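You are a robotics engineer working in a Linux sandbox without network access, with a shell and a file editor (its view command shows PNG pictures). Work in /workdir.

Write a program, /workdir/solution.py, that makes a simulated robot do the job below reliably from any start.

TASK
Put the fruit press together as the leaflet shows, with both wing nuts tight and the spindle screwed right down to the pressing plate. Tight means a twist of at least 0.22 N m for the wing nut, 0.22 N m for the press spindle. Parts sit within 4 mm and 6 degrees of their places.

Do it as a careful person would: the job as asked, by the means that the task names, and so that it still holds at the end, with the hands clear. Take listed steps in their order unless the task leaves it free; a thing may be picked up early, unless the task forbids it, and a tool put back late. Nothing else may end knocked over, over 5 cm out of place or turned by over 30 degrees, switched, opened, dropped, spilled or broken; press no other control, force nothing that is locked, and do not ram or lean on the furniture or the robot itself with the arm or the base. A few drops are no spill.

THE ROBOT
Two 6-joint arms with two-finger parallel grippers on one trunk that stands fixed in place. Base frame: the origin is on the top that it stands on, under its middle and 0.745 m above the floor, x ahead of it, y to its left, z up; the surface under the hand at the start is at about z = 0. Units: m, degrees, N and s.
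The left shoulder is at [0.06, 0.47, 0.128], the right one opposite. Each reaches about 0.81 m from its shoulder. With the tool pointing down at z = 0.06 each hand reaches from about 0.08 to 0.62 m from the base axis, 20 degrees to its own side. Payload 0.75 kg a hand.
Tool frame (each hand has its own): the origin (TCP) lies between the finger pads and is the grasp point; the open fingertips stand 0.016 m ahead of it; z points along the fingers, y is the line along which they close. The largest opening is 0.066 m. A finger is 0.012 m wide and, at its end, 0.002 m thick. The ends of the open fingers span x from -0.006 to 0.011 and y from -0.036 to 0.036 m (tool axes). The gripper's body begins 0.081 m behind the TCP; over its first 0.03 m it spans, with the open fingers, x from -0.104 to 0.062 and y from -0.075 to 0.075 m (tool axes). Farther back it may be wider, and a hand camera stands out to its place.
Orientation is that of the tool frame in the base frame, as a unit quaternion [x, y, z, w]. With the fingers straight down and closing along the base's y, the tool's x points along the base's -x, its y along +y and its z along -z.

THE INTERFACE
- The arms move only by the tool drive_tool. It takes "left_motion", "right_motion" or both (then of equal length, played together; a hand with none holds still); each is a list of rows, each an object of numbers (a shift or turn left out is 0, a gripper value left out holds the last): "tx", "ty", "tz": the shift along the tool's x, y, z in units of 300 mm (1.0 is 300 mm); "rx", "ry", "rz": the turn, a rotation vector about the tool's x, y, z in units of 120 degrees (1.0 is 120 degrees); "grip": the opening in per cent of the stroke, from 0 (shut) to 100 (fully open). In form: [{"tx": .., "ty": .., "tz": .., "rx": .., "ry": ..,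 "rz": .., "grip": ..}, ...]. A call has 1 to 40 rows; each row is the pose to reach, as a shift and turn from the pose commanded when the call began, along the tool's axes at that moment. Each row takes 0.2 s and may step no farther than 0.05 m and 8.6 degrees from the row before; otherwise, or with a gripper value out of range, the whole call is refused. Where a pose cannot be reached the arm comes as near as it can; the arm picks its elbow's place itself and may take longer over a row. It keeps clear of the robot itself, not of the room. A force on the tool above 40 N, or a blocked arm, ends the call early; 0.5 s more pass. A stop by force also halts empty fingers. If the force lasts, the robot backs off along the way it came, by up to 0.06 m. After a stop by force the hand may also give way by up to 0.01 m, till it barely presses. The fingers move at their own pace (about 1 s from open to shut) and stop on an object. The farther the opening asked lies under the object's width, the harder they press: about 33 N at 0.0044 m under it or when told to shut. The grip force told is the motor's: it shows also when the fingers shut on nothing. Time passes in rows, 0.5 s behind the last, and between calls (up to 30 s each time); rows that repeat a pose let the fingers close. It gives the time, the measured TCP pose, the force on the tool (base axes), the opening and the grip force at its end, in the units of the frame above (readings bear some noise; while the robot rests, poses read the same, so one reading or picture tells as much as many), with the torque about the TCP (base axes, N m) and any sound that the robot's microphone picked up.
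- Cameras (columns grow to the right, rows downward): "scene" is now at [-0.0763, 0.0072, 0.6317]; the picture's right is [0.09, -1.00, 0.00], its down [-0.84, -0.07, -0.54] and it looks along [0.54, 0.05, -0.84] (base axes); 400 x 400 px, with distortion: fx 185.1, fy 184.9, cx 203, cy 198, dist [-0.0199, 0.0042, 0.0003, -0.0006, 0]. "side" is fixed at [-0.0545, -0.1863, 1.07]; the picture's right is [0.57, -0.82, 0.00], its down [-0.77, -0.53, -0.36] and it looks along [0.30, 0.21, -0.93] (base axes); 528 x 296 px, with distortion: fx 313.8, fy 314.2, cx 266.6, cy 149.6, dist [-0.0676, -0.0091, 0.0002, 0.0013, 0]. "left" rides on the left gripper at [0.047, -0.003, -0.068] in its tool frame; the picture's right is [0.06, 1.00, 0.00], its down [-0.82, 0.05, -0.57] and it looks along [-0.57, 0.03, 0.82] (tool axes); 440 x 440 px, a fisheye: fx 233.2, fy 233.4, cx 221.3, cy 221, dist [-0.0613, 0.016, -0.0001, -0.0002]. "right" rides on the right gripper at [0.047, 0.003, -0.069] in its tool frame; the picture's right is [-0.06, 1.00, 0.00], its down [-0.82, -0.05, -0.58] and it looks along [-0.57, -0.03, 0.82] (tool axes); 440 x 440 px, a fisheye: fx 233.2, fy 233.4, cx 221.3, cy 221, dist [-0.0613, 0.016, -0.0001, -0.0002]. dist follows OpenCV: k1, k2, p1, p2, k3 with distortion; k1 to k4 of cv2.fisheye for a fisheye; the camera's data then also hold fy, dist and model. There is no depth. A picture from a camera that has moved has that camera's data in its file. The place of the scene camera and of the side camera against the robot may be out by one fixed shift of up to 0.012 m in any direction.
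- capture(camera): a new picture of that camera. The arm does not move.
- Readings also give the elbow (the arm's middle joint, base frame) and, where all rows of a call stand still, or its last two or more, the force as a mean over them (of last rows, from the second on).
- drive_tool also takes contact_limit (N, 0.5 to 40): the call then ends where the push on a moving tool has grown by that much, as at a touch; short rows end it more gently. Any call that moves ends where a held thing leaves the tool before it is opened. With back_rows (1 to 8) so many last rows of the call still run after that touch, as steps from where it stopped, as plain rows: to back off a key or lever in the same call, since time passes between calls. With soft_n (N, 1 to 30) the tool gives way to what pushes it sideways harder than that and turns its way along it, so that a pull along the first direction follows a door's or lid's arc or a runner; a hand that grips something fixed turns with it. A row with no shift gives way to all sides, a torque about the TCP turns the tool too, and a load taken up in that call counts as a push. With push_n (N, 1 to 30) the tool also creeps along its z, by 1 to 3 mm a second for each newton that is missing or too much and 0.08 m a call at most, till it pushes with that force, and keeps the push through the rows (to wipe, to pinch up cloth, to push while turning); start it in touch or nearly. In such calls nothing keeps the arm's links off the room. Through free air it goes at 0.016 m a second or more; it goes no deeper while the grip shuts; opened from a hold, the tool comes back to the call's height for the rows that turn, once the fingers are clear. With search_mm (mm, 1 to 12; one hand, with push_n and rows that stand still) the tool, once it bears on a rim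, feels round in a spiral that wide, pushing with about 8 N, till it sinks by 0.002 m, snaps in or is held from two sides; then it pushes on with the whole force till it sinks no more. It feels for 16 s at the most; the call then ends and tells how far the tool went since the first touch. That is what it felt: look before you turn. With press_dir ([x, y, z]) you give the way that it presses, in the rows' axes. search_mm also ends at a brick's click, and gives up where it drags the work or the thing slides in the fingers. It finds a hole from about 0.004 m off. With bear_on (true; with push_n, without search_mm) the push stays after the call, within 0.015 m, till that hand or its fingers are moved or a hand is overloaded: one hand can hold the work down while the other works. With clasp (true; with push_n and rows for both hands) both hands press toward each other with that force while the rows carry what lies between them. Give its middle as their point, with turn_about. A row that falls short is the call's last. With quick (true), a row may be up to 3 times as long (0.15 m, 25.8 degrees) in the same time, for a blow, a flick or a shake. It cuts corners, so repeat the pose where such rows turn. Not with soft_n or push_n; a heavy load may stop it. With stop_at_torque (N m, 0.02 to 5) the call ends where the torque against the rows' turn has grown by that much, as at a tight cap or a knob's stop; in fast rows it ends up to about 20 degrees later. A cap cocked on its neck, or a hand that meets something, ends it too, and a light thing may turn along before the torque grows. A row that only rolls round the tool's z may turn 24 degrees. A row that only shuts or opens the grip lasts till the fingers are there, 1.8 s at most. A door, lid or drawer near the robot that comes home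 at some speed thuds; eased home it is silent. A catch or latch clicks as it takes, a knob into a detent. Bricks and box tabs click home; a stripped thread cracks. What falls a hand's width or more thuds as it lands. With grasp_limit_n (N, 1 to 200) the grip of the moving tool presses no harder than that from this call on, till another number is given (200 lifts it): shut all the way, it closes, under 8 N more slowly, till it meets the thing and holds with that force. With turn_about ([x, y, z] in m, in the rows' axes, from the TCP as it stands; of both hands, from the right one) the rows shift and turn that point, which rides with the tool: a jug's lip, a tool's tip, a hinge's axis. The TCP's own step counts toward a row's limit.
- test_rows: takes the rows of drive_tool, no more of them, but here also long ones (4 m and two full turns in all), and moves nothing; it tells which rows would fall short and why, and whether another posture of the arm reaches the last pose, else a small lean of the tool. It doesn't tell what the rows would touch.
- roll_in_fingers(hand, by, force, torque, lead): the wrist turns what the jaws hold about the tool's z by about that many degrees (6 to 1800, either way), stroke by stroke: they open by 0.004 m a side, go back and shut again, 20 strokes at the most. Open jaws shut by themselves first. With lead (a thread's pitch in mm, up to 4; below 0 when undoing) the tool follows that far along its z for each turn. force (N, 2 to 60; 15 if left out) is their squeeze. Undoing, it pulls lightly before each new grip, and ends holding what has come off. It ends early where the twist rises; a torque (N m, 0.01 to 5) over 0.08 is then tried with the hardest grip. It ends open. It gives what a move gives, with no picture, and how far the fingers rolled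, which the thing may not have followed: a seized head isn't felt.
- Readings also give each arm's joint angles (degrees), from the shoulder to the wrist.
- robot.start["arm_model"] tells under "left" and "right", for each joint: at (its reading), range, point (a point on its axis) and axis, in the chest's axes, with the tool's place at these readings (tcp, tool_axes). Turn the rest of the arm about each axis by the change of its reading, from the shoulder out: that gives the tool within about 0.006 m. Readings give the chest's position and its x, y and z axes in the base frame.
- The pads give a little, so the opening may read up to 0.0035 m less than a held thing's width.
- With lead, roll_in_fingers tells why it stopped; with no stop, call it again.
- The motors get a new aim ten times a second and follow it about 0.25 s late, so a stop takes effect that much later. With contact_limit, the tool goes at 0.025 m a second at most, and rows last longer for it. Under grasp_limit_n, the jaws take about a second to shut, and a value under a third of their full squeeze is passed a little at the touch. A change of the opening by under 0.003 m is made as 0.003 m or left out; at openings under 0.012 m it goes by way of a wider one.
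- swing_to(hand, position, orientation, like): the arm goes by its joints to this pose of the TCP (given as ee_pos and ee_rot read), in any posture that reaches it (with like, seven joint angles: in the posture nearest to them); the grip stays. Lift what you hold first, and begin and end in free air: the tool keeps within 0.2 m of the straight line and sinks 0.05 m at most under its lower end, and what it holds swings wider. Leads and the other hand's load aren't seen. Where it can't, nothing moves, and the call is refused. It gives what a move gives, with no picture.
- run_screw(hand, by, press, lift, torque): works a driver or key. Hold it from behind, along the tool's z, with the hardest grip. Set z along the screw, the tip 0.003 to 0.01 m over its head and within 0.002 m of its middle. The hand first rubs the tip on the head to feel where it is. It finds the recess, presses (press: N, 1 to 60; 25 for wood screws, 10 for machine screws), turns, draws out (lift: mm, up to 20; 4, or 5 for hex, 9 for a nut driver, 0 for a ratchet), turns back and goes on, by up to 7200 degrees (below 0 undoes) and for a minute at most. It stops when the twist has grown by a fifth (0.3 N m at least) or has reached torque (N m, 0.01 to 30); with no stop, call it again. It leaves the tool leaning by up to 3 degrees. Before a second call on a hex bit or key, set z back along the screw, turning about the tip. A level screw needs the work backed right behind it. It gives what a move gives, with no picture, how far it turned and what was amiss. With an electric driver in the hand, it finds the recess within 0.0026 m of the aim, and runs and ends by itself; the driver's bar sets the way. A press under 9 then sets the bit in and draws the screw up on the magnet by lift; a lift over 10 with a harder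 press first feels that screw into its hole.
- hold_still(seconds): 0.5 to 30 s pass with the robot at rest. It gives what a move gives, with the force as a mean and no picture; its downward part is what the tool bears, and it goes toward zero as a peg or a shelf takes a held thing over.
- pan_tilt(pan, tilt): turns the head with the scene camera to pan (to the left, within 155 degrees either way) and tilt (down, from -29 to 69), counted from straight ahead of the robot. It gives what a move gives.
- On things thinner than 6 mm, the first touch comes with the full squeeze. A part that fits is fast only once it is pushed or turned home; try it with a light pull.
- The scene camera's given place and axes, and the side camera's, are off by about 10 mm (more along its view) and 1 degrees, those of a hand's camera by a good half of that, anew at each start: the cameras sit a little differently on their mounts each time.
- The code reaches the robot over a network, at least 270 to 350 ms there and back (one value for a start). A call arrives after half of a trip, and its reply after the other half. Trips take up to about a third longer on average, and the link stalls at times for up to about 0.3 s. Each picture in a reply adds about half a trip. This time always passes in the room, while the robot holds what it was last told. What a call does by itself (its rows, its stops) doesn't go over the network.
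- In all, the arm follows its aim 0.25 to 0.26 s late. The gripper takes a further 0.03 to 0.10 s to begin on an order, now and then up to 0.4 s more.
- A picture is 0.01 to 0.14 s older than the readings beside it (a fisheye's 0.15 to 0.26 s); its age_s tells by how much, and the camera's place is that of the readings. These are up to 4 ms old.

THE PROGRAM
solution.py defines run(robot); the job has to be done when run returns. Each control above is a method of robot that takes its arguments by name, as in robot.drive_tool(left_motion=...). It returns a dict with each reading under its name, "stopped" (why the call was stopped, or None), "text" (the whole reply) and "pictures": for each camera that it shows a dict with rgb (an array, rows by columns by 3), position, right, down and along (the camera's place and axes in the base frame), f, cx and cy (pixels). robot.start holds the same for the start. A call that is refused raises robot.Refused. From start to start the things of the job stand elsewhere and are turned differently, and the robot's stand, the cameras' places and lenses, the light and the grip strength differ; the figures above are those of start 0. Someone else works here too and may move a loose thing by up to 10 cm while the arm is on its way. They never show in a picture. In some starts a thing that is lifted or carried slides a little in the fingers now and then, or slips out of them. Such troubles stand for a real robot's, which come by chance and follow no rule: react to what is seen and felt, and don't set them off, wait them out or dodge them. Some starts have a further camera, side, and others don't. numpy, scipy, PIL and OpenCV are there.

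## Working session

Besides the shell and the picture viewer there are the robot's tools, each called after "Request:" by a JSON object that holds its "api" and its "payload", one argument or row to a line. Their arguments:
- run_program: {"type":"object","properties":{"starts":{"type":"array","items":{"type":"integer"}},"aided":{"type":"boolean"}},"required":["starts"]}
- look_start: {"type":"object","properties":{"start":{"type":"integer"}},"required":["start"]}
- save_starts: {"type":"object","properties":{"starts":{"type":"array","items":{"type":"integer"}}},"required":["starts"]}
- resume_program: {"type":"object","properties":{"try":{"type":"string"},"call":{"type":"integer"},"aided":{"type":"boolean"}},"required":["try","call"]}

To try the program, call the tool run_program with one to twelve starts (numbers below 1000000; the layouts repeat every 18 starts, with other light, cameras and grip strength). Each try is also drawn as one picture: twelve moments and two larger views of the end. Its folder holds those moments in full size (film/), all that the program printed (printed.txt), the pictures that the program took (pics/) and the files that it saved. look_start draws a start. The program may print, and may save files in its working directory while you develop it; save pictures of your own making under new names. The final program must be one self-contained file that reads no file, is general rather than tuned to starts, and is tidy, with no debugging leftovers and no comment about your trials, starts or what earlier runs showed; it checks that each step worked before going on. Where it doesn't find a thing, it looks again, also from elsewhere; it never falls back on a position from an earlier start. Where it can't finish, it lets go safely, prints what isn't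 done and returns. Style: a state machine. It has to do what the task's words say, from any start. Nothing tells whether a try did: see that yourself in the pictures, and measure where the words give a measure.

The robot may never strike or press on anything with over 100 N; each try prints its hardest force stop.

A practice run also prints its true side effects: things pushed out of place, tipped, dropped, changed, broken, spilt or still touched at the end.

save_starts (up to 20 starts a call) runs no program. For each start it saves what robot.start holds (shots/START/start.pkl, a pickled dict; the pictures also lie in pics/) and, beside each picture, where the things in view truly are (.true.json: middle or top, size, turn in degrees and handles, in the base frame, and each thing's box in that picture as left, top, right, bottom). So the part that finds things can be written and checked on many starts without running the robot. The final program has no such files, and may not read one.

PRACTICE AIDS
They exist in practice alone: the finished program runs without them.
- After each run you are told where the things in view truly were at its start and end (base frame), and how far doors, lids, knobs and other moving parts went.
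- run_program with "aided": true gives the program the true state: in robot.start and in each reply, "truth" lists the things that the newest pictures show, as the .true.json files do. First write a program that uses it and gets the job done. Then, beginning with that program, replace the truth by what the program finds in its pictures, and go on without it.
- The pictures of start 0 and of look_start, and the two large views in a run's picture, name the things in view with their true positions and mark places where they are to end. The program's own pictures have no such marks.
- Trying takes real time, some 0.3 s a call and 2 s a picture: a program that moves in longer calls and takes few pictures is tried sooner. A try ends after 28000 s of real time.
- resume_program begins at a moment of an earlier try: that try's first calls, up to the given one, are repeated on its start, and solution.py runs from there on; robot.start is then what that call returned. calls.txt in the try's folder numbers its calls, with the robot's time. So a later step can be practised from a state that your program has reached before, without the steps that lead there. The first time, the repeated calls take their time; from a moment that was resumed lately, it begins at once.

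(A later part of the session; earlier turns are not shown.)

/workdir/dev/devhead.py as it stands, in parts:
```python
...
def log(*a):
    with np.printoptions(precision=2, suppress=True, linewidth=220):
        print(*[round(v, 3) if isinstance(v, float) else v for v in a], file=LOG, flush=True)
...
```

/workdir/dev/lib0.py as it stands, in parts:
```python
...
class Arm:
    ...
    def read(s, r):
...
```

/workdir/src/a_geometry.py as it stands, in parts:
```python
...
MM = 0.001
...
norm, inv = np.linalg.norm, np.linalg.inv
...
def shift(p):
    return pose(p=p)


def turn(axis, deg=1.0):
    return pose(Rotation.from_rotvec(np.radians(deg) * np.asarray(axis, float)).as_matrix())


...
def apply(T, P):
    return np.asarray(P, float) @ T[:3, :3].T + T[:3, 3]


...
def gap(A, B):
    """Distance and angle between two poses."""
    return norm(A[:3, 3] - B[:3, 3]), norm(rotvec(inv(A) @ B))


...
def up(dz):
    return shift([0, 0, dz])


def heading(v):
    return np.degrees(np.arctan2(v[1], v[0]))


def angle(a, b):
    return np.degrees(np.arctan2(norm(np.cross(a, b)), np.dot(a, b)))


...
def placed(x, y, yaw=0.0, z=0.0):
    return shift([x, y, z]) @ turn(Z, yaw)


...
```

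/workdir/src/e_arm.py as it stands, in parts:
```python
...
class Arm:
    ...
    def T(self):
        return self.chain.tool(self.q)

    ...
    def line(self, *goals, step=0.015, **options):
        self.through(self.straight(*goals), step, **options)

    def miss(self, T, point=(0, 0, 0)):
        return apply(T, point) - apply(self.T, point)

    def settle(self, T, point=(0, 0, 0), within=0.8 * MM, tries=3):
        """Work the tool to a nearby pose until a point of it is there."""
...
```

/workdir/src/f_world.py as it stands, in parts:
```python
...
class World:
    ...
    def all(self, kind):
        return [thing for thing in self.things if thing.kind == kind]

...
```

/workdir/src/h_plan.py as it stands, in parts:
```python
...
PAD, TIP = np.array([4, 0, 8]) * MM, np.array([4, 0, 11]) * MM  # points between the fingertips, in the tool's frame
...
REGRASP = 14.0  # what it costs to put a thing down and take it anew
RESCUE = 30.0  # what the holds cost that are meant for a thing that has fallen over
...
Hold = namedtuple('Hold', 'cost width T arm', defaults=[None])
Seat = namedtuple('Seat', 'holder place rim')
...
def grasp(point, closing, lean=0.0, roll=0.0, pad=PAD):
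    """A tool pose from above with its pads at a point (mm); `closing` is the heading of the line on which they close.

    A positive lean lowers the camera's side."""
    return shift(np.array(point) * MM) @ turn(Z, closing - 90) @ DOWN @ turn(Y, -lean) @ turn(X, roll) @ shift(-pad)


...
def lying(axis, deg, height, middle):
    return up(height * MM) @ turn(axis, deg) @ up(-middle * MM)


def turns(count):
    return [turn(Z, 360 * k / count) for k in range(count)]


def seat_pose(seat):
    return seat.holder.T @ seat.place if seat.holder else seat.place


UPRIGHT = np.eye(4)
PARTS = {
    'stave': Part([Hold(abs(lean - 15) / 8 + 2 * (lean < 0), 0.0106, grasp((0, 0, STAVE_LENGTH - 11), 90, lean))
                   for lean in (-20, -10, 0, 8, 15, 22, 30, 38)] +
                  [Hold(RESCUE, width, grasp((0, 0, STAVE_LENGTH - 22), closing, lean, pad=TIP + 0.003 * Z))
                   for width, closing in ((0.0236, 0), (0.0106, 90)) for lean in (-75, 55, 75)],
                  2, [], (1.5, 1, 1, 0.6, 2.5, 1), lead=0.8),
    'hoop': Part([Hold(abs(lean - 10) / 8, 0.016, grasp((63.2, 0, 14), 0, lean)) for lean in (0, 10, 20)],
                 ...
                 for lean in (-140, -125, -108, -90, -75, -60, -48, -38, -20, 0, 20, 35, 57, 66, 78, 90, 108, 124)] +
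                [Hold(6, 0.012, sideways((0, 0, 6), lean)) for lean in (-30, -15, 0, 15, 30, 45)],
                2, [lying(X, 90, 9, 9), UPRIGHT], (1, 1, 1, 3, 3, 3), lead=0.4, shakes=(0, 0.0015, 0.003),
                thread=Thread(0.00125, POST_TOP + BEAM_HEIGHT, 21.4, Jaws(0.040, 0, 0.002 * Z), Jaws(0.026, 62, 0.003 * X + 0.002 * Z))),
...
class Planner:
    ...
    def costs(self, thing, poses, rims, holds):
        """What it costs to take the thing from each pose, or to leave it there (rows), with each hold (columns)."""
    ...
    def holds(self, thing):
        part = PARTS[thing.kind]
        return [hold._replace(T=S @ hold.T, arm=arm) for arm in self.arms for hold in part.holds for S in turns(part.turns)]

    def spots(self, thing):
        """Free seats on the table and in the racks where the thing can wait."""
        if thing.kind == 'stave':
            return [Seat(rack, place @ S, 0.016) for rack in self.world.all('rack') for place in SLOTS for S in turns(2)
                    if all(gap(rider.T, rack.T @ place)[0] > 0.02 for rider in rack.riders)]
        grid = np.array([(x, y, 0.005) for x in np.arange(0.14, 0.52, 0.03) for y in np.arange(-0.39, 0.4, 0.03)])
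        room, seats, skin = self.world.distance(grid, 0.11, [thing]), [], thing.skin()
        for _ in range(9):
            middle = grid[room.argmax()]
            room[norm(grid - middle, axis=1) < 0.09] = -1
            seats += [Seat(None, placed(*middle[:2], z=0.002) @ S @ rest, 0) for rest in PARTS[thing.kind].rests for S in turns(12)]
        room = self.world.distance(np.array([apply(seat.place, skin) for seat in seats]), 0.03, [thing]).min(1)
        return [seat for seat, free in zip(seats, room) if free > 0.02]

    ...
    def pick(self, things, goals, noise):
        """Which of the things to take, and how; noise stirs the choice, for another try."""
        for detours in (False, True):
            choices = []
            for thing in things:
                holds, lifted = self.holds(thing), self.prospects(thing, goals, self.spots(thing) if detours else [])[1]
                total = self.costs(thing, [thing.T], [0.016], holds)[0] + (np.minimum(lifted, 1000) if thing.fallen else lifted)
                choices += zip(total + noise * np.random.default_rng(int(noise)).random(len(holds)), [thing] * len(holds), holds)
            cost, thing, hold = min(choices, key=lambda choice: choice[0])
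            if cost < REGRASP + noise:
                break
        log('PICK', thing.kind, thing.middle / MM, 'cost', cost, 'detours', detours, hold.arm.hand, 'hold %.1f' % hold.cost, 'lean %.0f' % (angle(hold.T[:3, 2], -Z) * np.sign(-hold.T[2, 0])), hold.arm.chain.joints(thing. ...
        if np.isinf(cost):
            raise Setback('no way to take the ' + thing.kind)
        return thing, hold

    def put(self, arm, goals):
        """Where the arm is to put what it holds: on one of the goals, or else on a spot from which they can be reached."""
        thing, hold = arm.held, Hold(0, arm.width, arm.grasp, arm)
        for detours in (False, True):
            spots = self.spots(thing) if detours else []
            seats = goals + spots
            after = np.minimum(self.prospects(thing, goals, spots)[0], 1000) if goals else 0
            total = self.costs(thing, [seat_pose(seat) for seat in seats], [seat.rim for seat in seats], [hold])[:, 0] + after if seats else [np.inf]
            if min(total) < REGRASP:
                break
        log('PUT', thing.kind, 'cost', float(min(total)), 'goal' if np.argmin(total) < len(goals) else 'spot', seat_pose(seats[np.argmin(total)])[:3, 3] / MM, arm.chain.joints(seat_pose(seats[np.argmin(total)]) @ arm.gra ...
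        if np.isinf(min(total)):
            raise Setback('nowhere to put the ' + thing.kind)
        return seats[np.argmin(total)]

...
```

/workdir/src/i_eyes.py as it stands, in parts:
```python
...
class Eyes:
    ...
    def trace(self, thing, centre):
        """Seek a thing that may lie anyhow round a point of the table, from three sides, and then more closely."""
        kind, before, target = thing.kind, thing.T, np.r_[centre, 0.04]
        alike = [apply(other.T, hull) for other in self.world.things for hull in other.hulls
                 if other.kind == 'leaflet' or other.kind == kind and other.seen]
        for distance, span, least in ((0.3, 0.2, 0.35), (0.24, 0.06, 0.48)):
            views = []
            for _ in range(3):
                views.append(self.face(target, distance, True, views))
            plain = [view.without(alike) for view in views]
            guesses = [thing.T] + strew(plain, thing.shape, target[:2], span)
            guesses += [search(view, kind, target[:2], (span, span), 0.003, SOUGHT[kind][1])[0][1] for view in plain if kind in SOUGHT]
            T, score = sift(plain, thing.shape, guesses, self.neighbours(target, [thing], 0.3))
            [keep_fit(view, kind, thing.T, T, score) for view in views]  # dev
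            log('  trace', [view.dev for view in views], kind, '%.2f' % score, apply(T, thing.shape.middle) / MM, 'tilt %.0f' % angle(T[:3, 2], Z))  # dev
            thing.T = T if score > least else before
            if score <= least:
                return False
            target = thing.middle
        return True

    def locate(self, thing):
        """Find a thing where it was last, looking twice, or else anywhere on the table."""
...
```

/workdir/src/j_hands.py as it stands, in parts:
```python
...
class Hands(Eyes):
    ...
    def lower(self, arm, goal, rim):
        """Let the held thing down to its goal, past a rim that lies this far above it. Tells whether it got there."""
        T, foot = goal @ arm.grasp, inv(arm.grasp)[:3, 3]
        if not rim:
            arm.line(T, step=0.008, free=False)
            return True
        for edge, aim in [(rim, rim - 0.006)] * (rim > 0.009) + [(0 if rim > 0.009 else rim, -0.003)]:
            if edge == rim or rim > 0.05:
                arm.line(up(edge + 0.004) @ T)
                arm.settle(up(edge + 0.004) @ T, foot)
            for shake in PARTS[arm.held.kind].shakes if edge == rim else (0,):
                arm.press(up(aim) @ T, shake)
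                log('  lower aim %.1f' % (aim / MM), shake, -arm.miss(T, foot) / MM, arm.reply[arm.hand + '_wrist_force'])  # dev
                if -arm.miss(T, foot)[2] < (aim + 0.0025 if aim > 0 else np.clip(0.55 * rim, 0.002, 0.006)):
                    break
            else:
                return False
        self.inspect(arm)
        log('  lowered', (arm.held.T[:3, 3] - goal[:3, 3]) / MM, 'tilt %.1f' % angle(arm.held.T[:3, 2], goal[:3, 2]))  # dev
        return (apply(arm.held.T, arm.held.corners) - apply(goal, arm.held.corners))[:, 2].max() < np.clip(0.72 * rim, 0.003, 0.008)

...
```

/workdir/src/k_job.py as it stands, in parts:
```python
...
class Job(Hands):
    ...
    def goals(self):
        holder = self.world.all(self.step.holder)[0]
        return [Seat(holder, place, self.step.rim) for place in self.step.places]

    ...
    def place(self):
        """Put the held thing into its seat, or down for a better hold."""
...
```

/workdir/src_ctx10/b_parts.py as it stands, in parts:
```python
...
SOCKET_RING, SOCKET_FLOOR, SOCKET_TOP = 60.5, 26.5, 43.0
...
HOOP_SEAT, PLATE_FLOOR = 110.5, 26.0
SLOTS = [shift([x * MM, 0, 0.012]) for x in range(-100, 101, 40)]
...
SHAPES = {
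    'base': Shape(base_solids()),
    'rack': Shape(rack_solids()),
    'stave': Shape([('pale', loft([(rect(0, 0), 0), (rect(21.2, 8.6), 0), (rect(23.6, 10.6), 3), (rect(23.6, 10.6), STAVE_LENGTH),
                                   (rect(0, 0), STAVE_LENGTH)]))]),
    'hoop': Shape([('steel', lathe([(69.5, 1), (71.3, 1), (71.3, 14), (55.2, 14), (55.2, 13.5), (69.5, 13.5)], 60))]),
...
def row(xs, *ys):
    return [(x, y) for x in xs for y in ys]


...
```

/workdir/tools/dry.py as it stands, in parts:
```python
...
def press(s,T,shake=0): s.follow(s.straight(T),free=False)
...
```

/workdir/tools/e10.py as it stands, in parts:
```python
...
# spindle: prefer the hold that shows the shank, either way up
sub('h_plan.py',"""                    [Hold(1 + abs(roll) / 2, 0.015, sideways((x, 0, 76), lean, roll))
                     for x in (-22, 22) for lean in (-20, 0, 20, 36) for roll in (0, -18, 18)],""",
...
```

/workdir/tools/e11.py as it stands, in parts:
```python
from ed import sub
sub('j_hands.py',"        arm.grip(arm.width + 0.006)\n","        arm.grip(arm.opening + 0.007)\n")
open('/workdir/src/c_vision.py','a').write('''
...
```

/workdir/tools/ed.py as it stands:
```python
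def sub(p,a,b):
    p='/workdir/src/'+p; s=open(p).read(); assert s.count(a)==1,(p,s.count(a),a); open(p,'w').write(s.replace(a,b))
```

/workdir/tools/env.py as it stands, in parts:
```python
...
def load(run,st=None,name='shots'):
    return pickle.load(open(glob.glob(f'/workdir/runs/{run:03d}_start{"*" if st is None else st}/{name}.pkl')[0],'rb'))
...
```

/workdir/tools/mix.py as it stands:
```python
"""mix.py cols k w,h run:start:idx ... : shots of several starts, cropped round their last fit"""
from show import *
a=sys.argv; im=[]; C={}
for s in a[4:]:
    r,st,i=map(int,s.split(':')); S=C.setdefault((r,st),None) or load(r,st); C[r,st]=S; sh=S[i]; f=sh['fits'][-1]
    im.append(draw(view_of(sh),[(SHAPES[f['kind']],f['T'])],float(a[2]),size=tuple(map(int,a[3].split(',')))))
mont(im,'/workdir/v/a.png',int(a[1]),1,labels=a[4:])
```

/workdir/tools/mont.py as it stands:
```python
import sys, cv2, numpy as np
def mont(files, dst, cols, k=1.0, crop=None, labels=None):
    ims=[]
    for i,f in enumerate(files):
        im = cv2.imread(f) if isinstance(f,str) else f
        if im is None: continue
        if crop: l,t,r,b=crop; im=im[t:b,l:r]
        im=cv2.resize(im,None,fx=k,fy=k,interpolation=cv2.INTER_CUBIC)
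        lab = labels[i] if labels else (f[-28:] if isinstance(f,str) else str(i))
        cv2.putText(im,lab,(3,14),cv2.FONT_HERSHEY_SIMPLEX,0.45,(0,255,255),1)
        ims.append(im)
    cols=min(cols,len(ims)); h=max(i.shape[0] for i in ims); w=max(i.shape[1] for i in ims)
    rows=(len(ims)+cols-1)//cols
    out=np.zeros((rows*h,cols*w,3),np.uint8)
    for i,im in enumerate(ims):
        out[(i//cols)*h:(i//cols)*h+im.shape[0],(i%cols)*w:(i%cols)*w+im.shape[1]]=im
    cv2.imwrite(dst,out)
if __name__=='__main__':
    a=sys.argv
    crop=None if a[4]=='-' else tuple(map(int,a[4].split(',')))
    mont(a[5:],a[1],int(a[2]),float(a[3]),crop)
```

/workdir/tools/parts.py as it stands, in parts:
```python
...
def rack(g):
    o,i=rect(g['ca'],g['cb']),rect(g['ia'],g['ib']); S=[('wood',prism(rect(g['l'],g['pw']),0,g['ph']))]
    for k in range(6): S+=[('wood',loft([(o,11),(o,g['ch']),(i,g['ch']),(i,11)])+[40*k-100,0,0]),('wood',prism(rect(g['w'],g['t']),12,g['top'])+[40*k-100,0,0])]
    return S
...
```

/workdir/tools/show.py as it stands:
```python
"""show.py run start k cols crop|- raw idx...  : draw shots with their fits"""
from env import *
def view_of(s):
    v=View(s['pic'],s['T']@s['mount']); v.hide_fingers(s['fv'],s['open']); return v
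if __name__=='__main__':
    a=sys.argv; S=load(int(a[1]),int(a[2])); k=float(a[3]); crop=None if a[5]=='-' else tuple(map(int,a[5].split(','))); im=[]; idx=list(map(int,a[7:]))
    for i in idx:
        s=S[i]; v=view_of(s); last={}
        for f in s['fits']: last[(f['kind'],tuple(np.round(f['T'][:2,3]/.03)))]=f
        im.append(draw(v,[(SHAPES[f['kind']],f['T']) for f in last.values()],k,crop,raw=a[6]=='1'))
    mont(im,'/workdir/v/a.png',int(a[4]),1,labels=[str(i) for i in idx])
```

View /workdir/v/a.png

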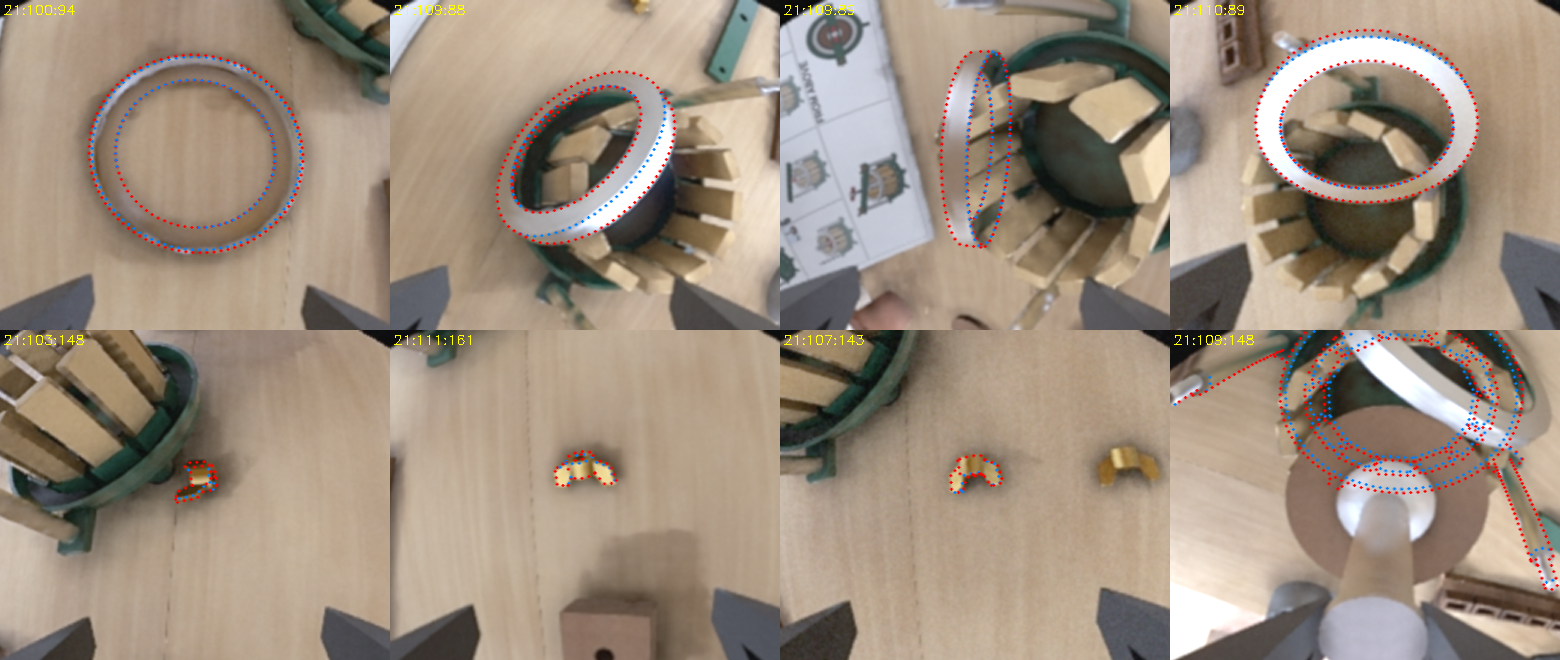

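```bash
cd /workdir/tools; cat > cp.py <<'EOF'
exec(open('/workdir/tools/env.py').read())
class U(pickle.Unpickler):
    def find_class(s,m,n): return globals()[n] if n in globals() and not m.startswith(('numpy','builtins','copyreg')) else super().find_class(m,n)
def cp(run,st,name):
    job=U(open(f'/workdir/runs/{run:03d}_start{st}/cp_{name}.pkl','rb')).load()
    for t in job.world.things: t.fallen=getattr(t,'fallen',False); t.shape=SHAPES.get(t.kind)
    return job
EOF
cat > pl10.py <<'EOF'
exec(open('/workdir/tools/cp.py').read())
job=cp(21,107,'right_wing_nut'); P=job.planner
th=[t for t in job.world.all('nut') if not t.holder][0]; goals=job.goals(); spots=P.spots(th); holds=P.holds(th)
print(len(spots),{tuple(np.round(s.place[:2,3]/.03).astype(int)*30) for s in spots if angle(s.place[:3,2],Z)<1})
c0=P.costs(th,[th.T],[.016],holds)[0]; cg=P.costs(th,[seat_pose(g) for g in goals],[g.rim for g in goals],holds).min(0)
cs=P.costs(th,[s.place for s in spots],[0]*len(spots),holds); ly=np.array([angle(s.place[:3,2],Z)>45 for s in spots])
for k,h in enumerate(holds):
    if h.arm.hand=='right' and k%2==0: print('%.3f'%h.width,'%4.0f'%(angle(h.T[:3,2],-Z)*np.sign(-h.T[2,0])),'pick %.1f %.1f'%(c0[k],c0[k+1]),'goal %.1f'%cg[k],'lying %d upright %d'%(np.isfinite(cs[ly,k]).sum(),np.isfinite(cs[~ly,k]).sum()))
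EOF
python pl10.py
```

```text
Traceback (most recent call last):
  File "/workdir/tools/pl10.py", line 2, in <module>
    job=cp(21,107,'right_wing_nut'); P=job.planner
  File "<string>", line 5, in cp
  File "<string>", line 3, in find_class
ModuleNotFoundError: No module named '<run_path>'
```

```bash
cd /workdir/tools; sed -i 's/def find_class(s,m,n): return/def find_class(s,m,n): return Job if n=="Exp" else/' cp.py; python pl10.py
```

```text
216 {(np.int64(510), np.int64(30)), (np.int64(510), np.int64(-60)), (np.int64(150), np.int64(-150)), (np.int64(150), np.int64(30)), (np.int64(480), np.int64(-150)), (np.int64(390), np.int64(-390)), (np.int64(510), np.int64(330)), (np.int64(360), np.int64(-300)), (np.int64(450), np.int64(-240))}
0.041 -140 pick inf inf goal inf lying 0 upright 0
0.041 -125 pick inf inf goal inf lying 0 upright 0
0.041 -108 pick inf inf goal 4.8 lying 0 upright 0
0.041  -90 pick inf inf goal 0.6 lying 0 upright 0
0.041  -75 pick inf inf goal 0.0 lying 0 upright 0
0.041  -60 pick inf inf goal 0.0 lying 0 upright 0
0.041  -48 pick inf inf goal 0.0 lying 0 upright 28
0.041  -38 pick inf inf goal 0.0 lying 0 upright 43
0.041  -20 pick inf inf goal 0.0 lying 0 upright 58
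0.041    0 pick inf inf goal 0.0 lying 0 upright 70
0.041   20 pick inf inf goal 0.0 lying 0 upright 73
0.041   35 pick inf inf goal 0.0 lying 0 upright 58
0.041   57 pick inf inf goal 0.0 lying 46 upright 27
0.041   66 pick inf inf goal 0.0 lying 56 upright 17
0.041   78 pick inf inf goal 0.0 lying 64 upright 0
0.041   90 pick inf inf goal 0.2 lying 70 upright 0
0.041  108 pick inf inf goal 4.9 lying 75 upright 0
0.041  124 pick inf inf goal inf lying 60 upright 0
0.012  -90 pick inf inf goal inf lying 0 upright 0
0.012  -90 pick inf inf goal inf lying 0 upright 0
0.012   90 pick inf inf goal inf lying 0 upright 0
0.012   90 pick inf inf goal inf lying 0 upright 0
0.012   90 pick 4.3 inf goal inf lying 0 upright 0
0.012   90 pick 6.8 inf goal inf lying 0 upright 0
```

```bash
cd /workdir; cat > /tmp/e4.py <<'EOF'
import sys; sys.path.insert(0,'/workdir/tools')
from ed import sub
sub('h_plan.py','''        """Free seats on the table and in the racks where the thing can wait."""
        if thing.kind == 'stave':
            return [Seat(rack, place @ S, 0.016) for rack in self.world.all('rack') for place in SLOTS for S in turns(2)
                    if all(gap(rider.T, rack.T @ place)[0] > 0.02 for rider in rack.riders)]
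        grid''','''        """Free seats where the thing can wait: in the racks for a stave, else on the table."""
        if thing.kind != 'stave':
            return self.clearings(thing, 0.002)
        return [Seat(rack, place @ S, 0.016) for rack in self.world.all('rack') for place in SLOTS for S in turns(2)
                if all(gap(rider.T, rack.T @ place)[0] > 0.02 for rider in rack.riders)]

    def clearings(self, thing, height):
        """Seats at this height over the roomiest parts of the table."""
        grid''')
sub('h_plan.py',"placed(*middle[:2], z=0.002)","placed(*middle[:2], z=height)")
sub('h_plan.py',"""        for detours in (False, True):
            spots = self.spots(thing) if detours else []
            seats = goals + spots
""","""        for stage, bearable in enumerate((REGRASP, np.inf, np.inf)):
            spots = self.clearings(thing, 0.006) if stage == 2 else self.spots(thing) if stage == 1 and arm.misses < 4 else []
            seats = goals + spots
""")
sub('h_plan.py',"            if min(total) < REGRASP:\n","            if min(total) < bearable:\n")
sub('h_plan.py',"                  2, [], (1.5, 1, 1, 0.6, 2.5, 1), lead=0.8),","                  2, [UPRIGHT, lying(X, 90, 5.3, 47.5), lying(Y, 90, 11.8, 47.5)], (1.5, 1, 1, 0.6, 2.5, 1), lead=0.8),")
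sub('h_plan.py',"""for lean in (-30, -15, 0, 15, 30, 45)],
""","""for lean in (-30, -15, 0, 15, 30, 45)] +
                [Hold(RESCUE, 0.039, grasp((0, 0, 11), 0, lean, pad=TIP + 0.002 * Z)) for lean in (-127, 108, 127)],
""")
sub('h_plan.py','''UPRIGHT = np.eye(4)
''','''def as_usual(kind, T):
    """A screw's pose set right if it nearly is one of its usual rests."""
    part, middle = PARTS[kind], SHAPES[kind].middle
    for U, rest in row([T @ S for S in turns(part.turns)], *part.rests) if part.thread else ():
        usual = turn(Z, heading((U @ inv(rest))[:3, 0])) @ rest
        off = apply(U, middle) - apply(usual, middle)
        if gap(usual, U)[1] < 22 and abs(off[2]) < 0.004:
            return shift(off * [1, 1, 0]) @ usual
    return T


UPRIGHT = np.eye(4)
''')
sub('i_eyes.py',"            thing.T = T if score > least else before\n","            thing.T = as_usual(kind, T) if score > least else before\n")
sub('j_hands.py','''        for edge, aim in [(rim, rim - 0.006)] * (rim > 0.009) + [(0 if rim > 0.009 else rim, -0.003)]:
            if edge == rim or rim > 0.05:
                arm.line(up(edge + 0.004) @ T)
                arm.settle(up(edge + 0.004) @ T, foot)
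            for shake in PARTS[arm.held.kind].shakes if edge == rim else (0,):
                arm.press(up(aim) @ T, shake)
                log('  lower aim %.1f' % (aim / MM), shake, -arm.miss(T, foot) / MM, arm.reply[arm.hand + '_wrist_force'])  # dev
                if -arm.miss(T, foot)[2] < (aim + 0.0025 if aim > 0 else np.clip(0.55 * rim, 0.002, 0.006)):
                    break
            else:
                return False
''','''        def push(aim, within, shake=0):
            arm.press(up(aim) @ T, shake)
            log('  lower aim %.1f' % (aim / MM), shake, -arm.miss(T, foot) / MM, arm.reply[arm.hand + '_wrist_force'])  # dev
            return -arm.miss(T, foot)[2] < within

        home = -0.003, np.clip(0.55 * rim, 0.002, 0.006)
        for edge in [rim] + [(SOCKET_TOP - PLATE_FLOOR) * MM] * (arm.held.kind == 'plate'):
            arm.line(up(edge + 0.004) @ T)
            arm.settle(up(edge + 0.004) @ T, foot)
            past = (edge - 0.006, edge - 0.0035) if rim > 0.009 else home
            if not any(push(*past, shake) for shake in PARTS[arm.held.kind].shakes):
                return False
        if rim > 0.009 and not push(*home):
            return False
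''')
sub('j_hands.py','''            return True
        def push''','''            return True

        def push''')
sub('j_hands.py',"past a rim that lies this far above it. Tells","past a rim that lies this far above it, and the plate past the sockets. Tells")
EOF
python /tmp/e4.py; cd tools; cat >> pl10.py <<'EOF'
th.T=as_usual('nut',th.T); P.pick([th],goals,0)
job=cp(21,111,'right_wing_nut'); P=job.planner
th=[t for t in job.world.all('nut') if not t.holder][0]; th.T=as_usual('nut',th.T); print(angle(th.T[:3,2],Z))
th,hold=P.pick([th],job.goals(),0); arm=hold.arm; arm.held,arm.grasp,arm.width=th,hold.T,hold.width; seat=P.put(arm,job.goals())
EOF
python pl10.py | tail -4 | cut -c1-150; python pl9.py | grep -c "no way"; cd ..; python tools/build.py; python tools/dry.py 3 15;  grep -h "SETBACK\|FINISH" v/dry3.txt v/dry15.txt
```

```text
PICK nut [ 439.46 -181.58    9.  ] cost 3.309 detours False right hold 3.1 lean 78 [ 31.01  27.61  92.83  13.33  55.29 107.11]
126.06635054640552
PICK nut [ 425.37 -188.64    7.24] cost 36.758 detours True right hold 30.0 lean 108 [ 30.52  23.02 102.06  20.61  46.12 108.45]
PUT nut cost 5.414 goal [318.46 -55.83 169.41] [  33.86   43.26   85.33   97.95  109.38 -125.53]
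3
2019 lines
3 calls 558 clock 736 cpu 22
15 calls 556 clock 745 cpu 22
FINISH [] setbacks 0 clock 736.0
FINISH [] setbacks 0 clock 745.2
```

```bash
cd /workdir; rm -rf src_ctx11; cp -r src src_ctx11
```

```text
(no output)
```

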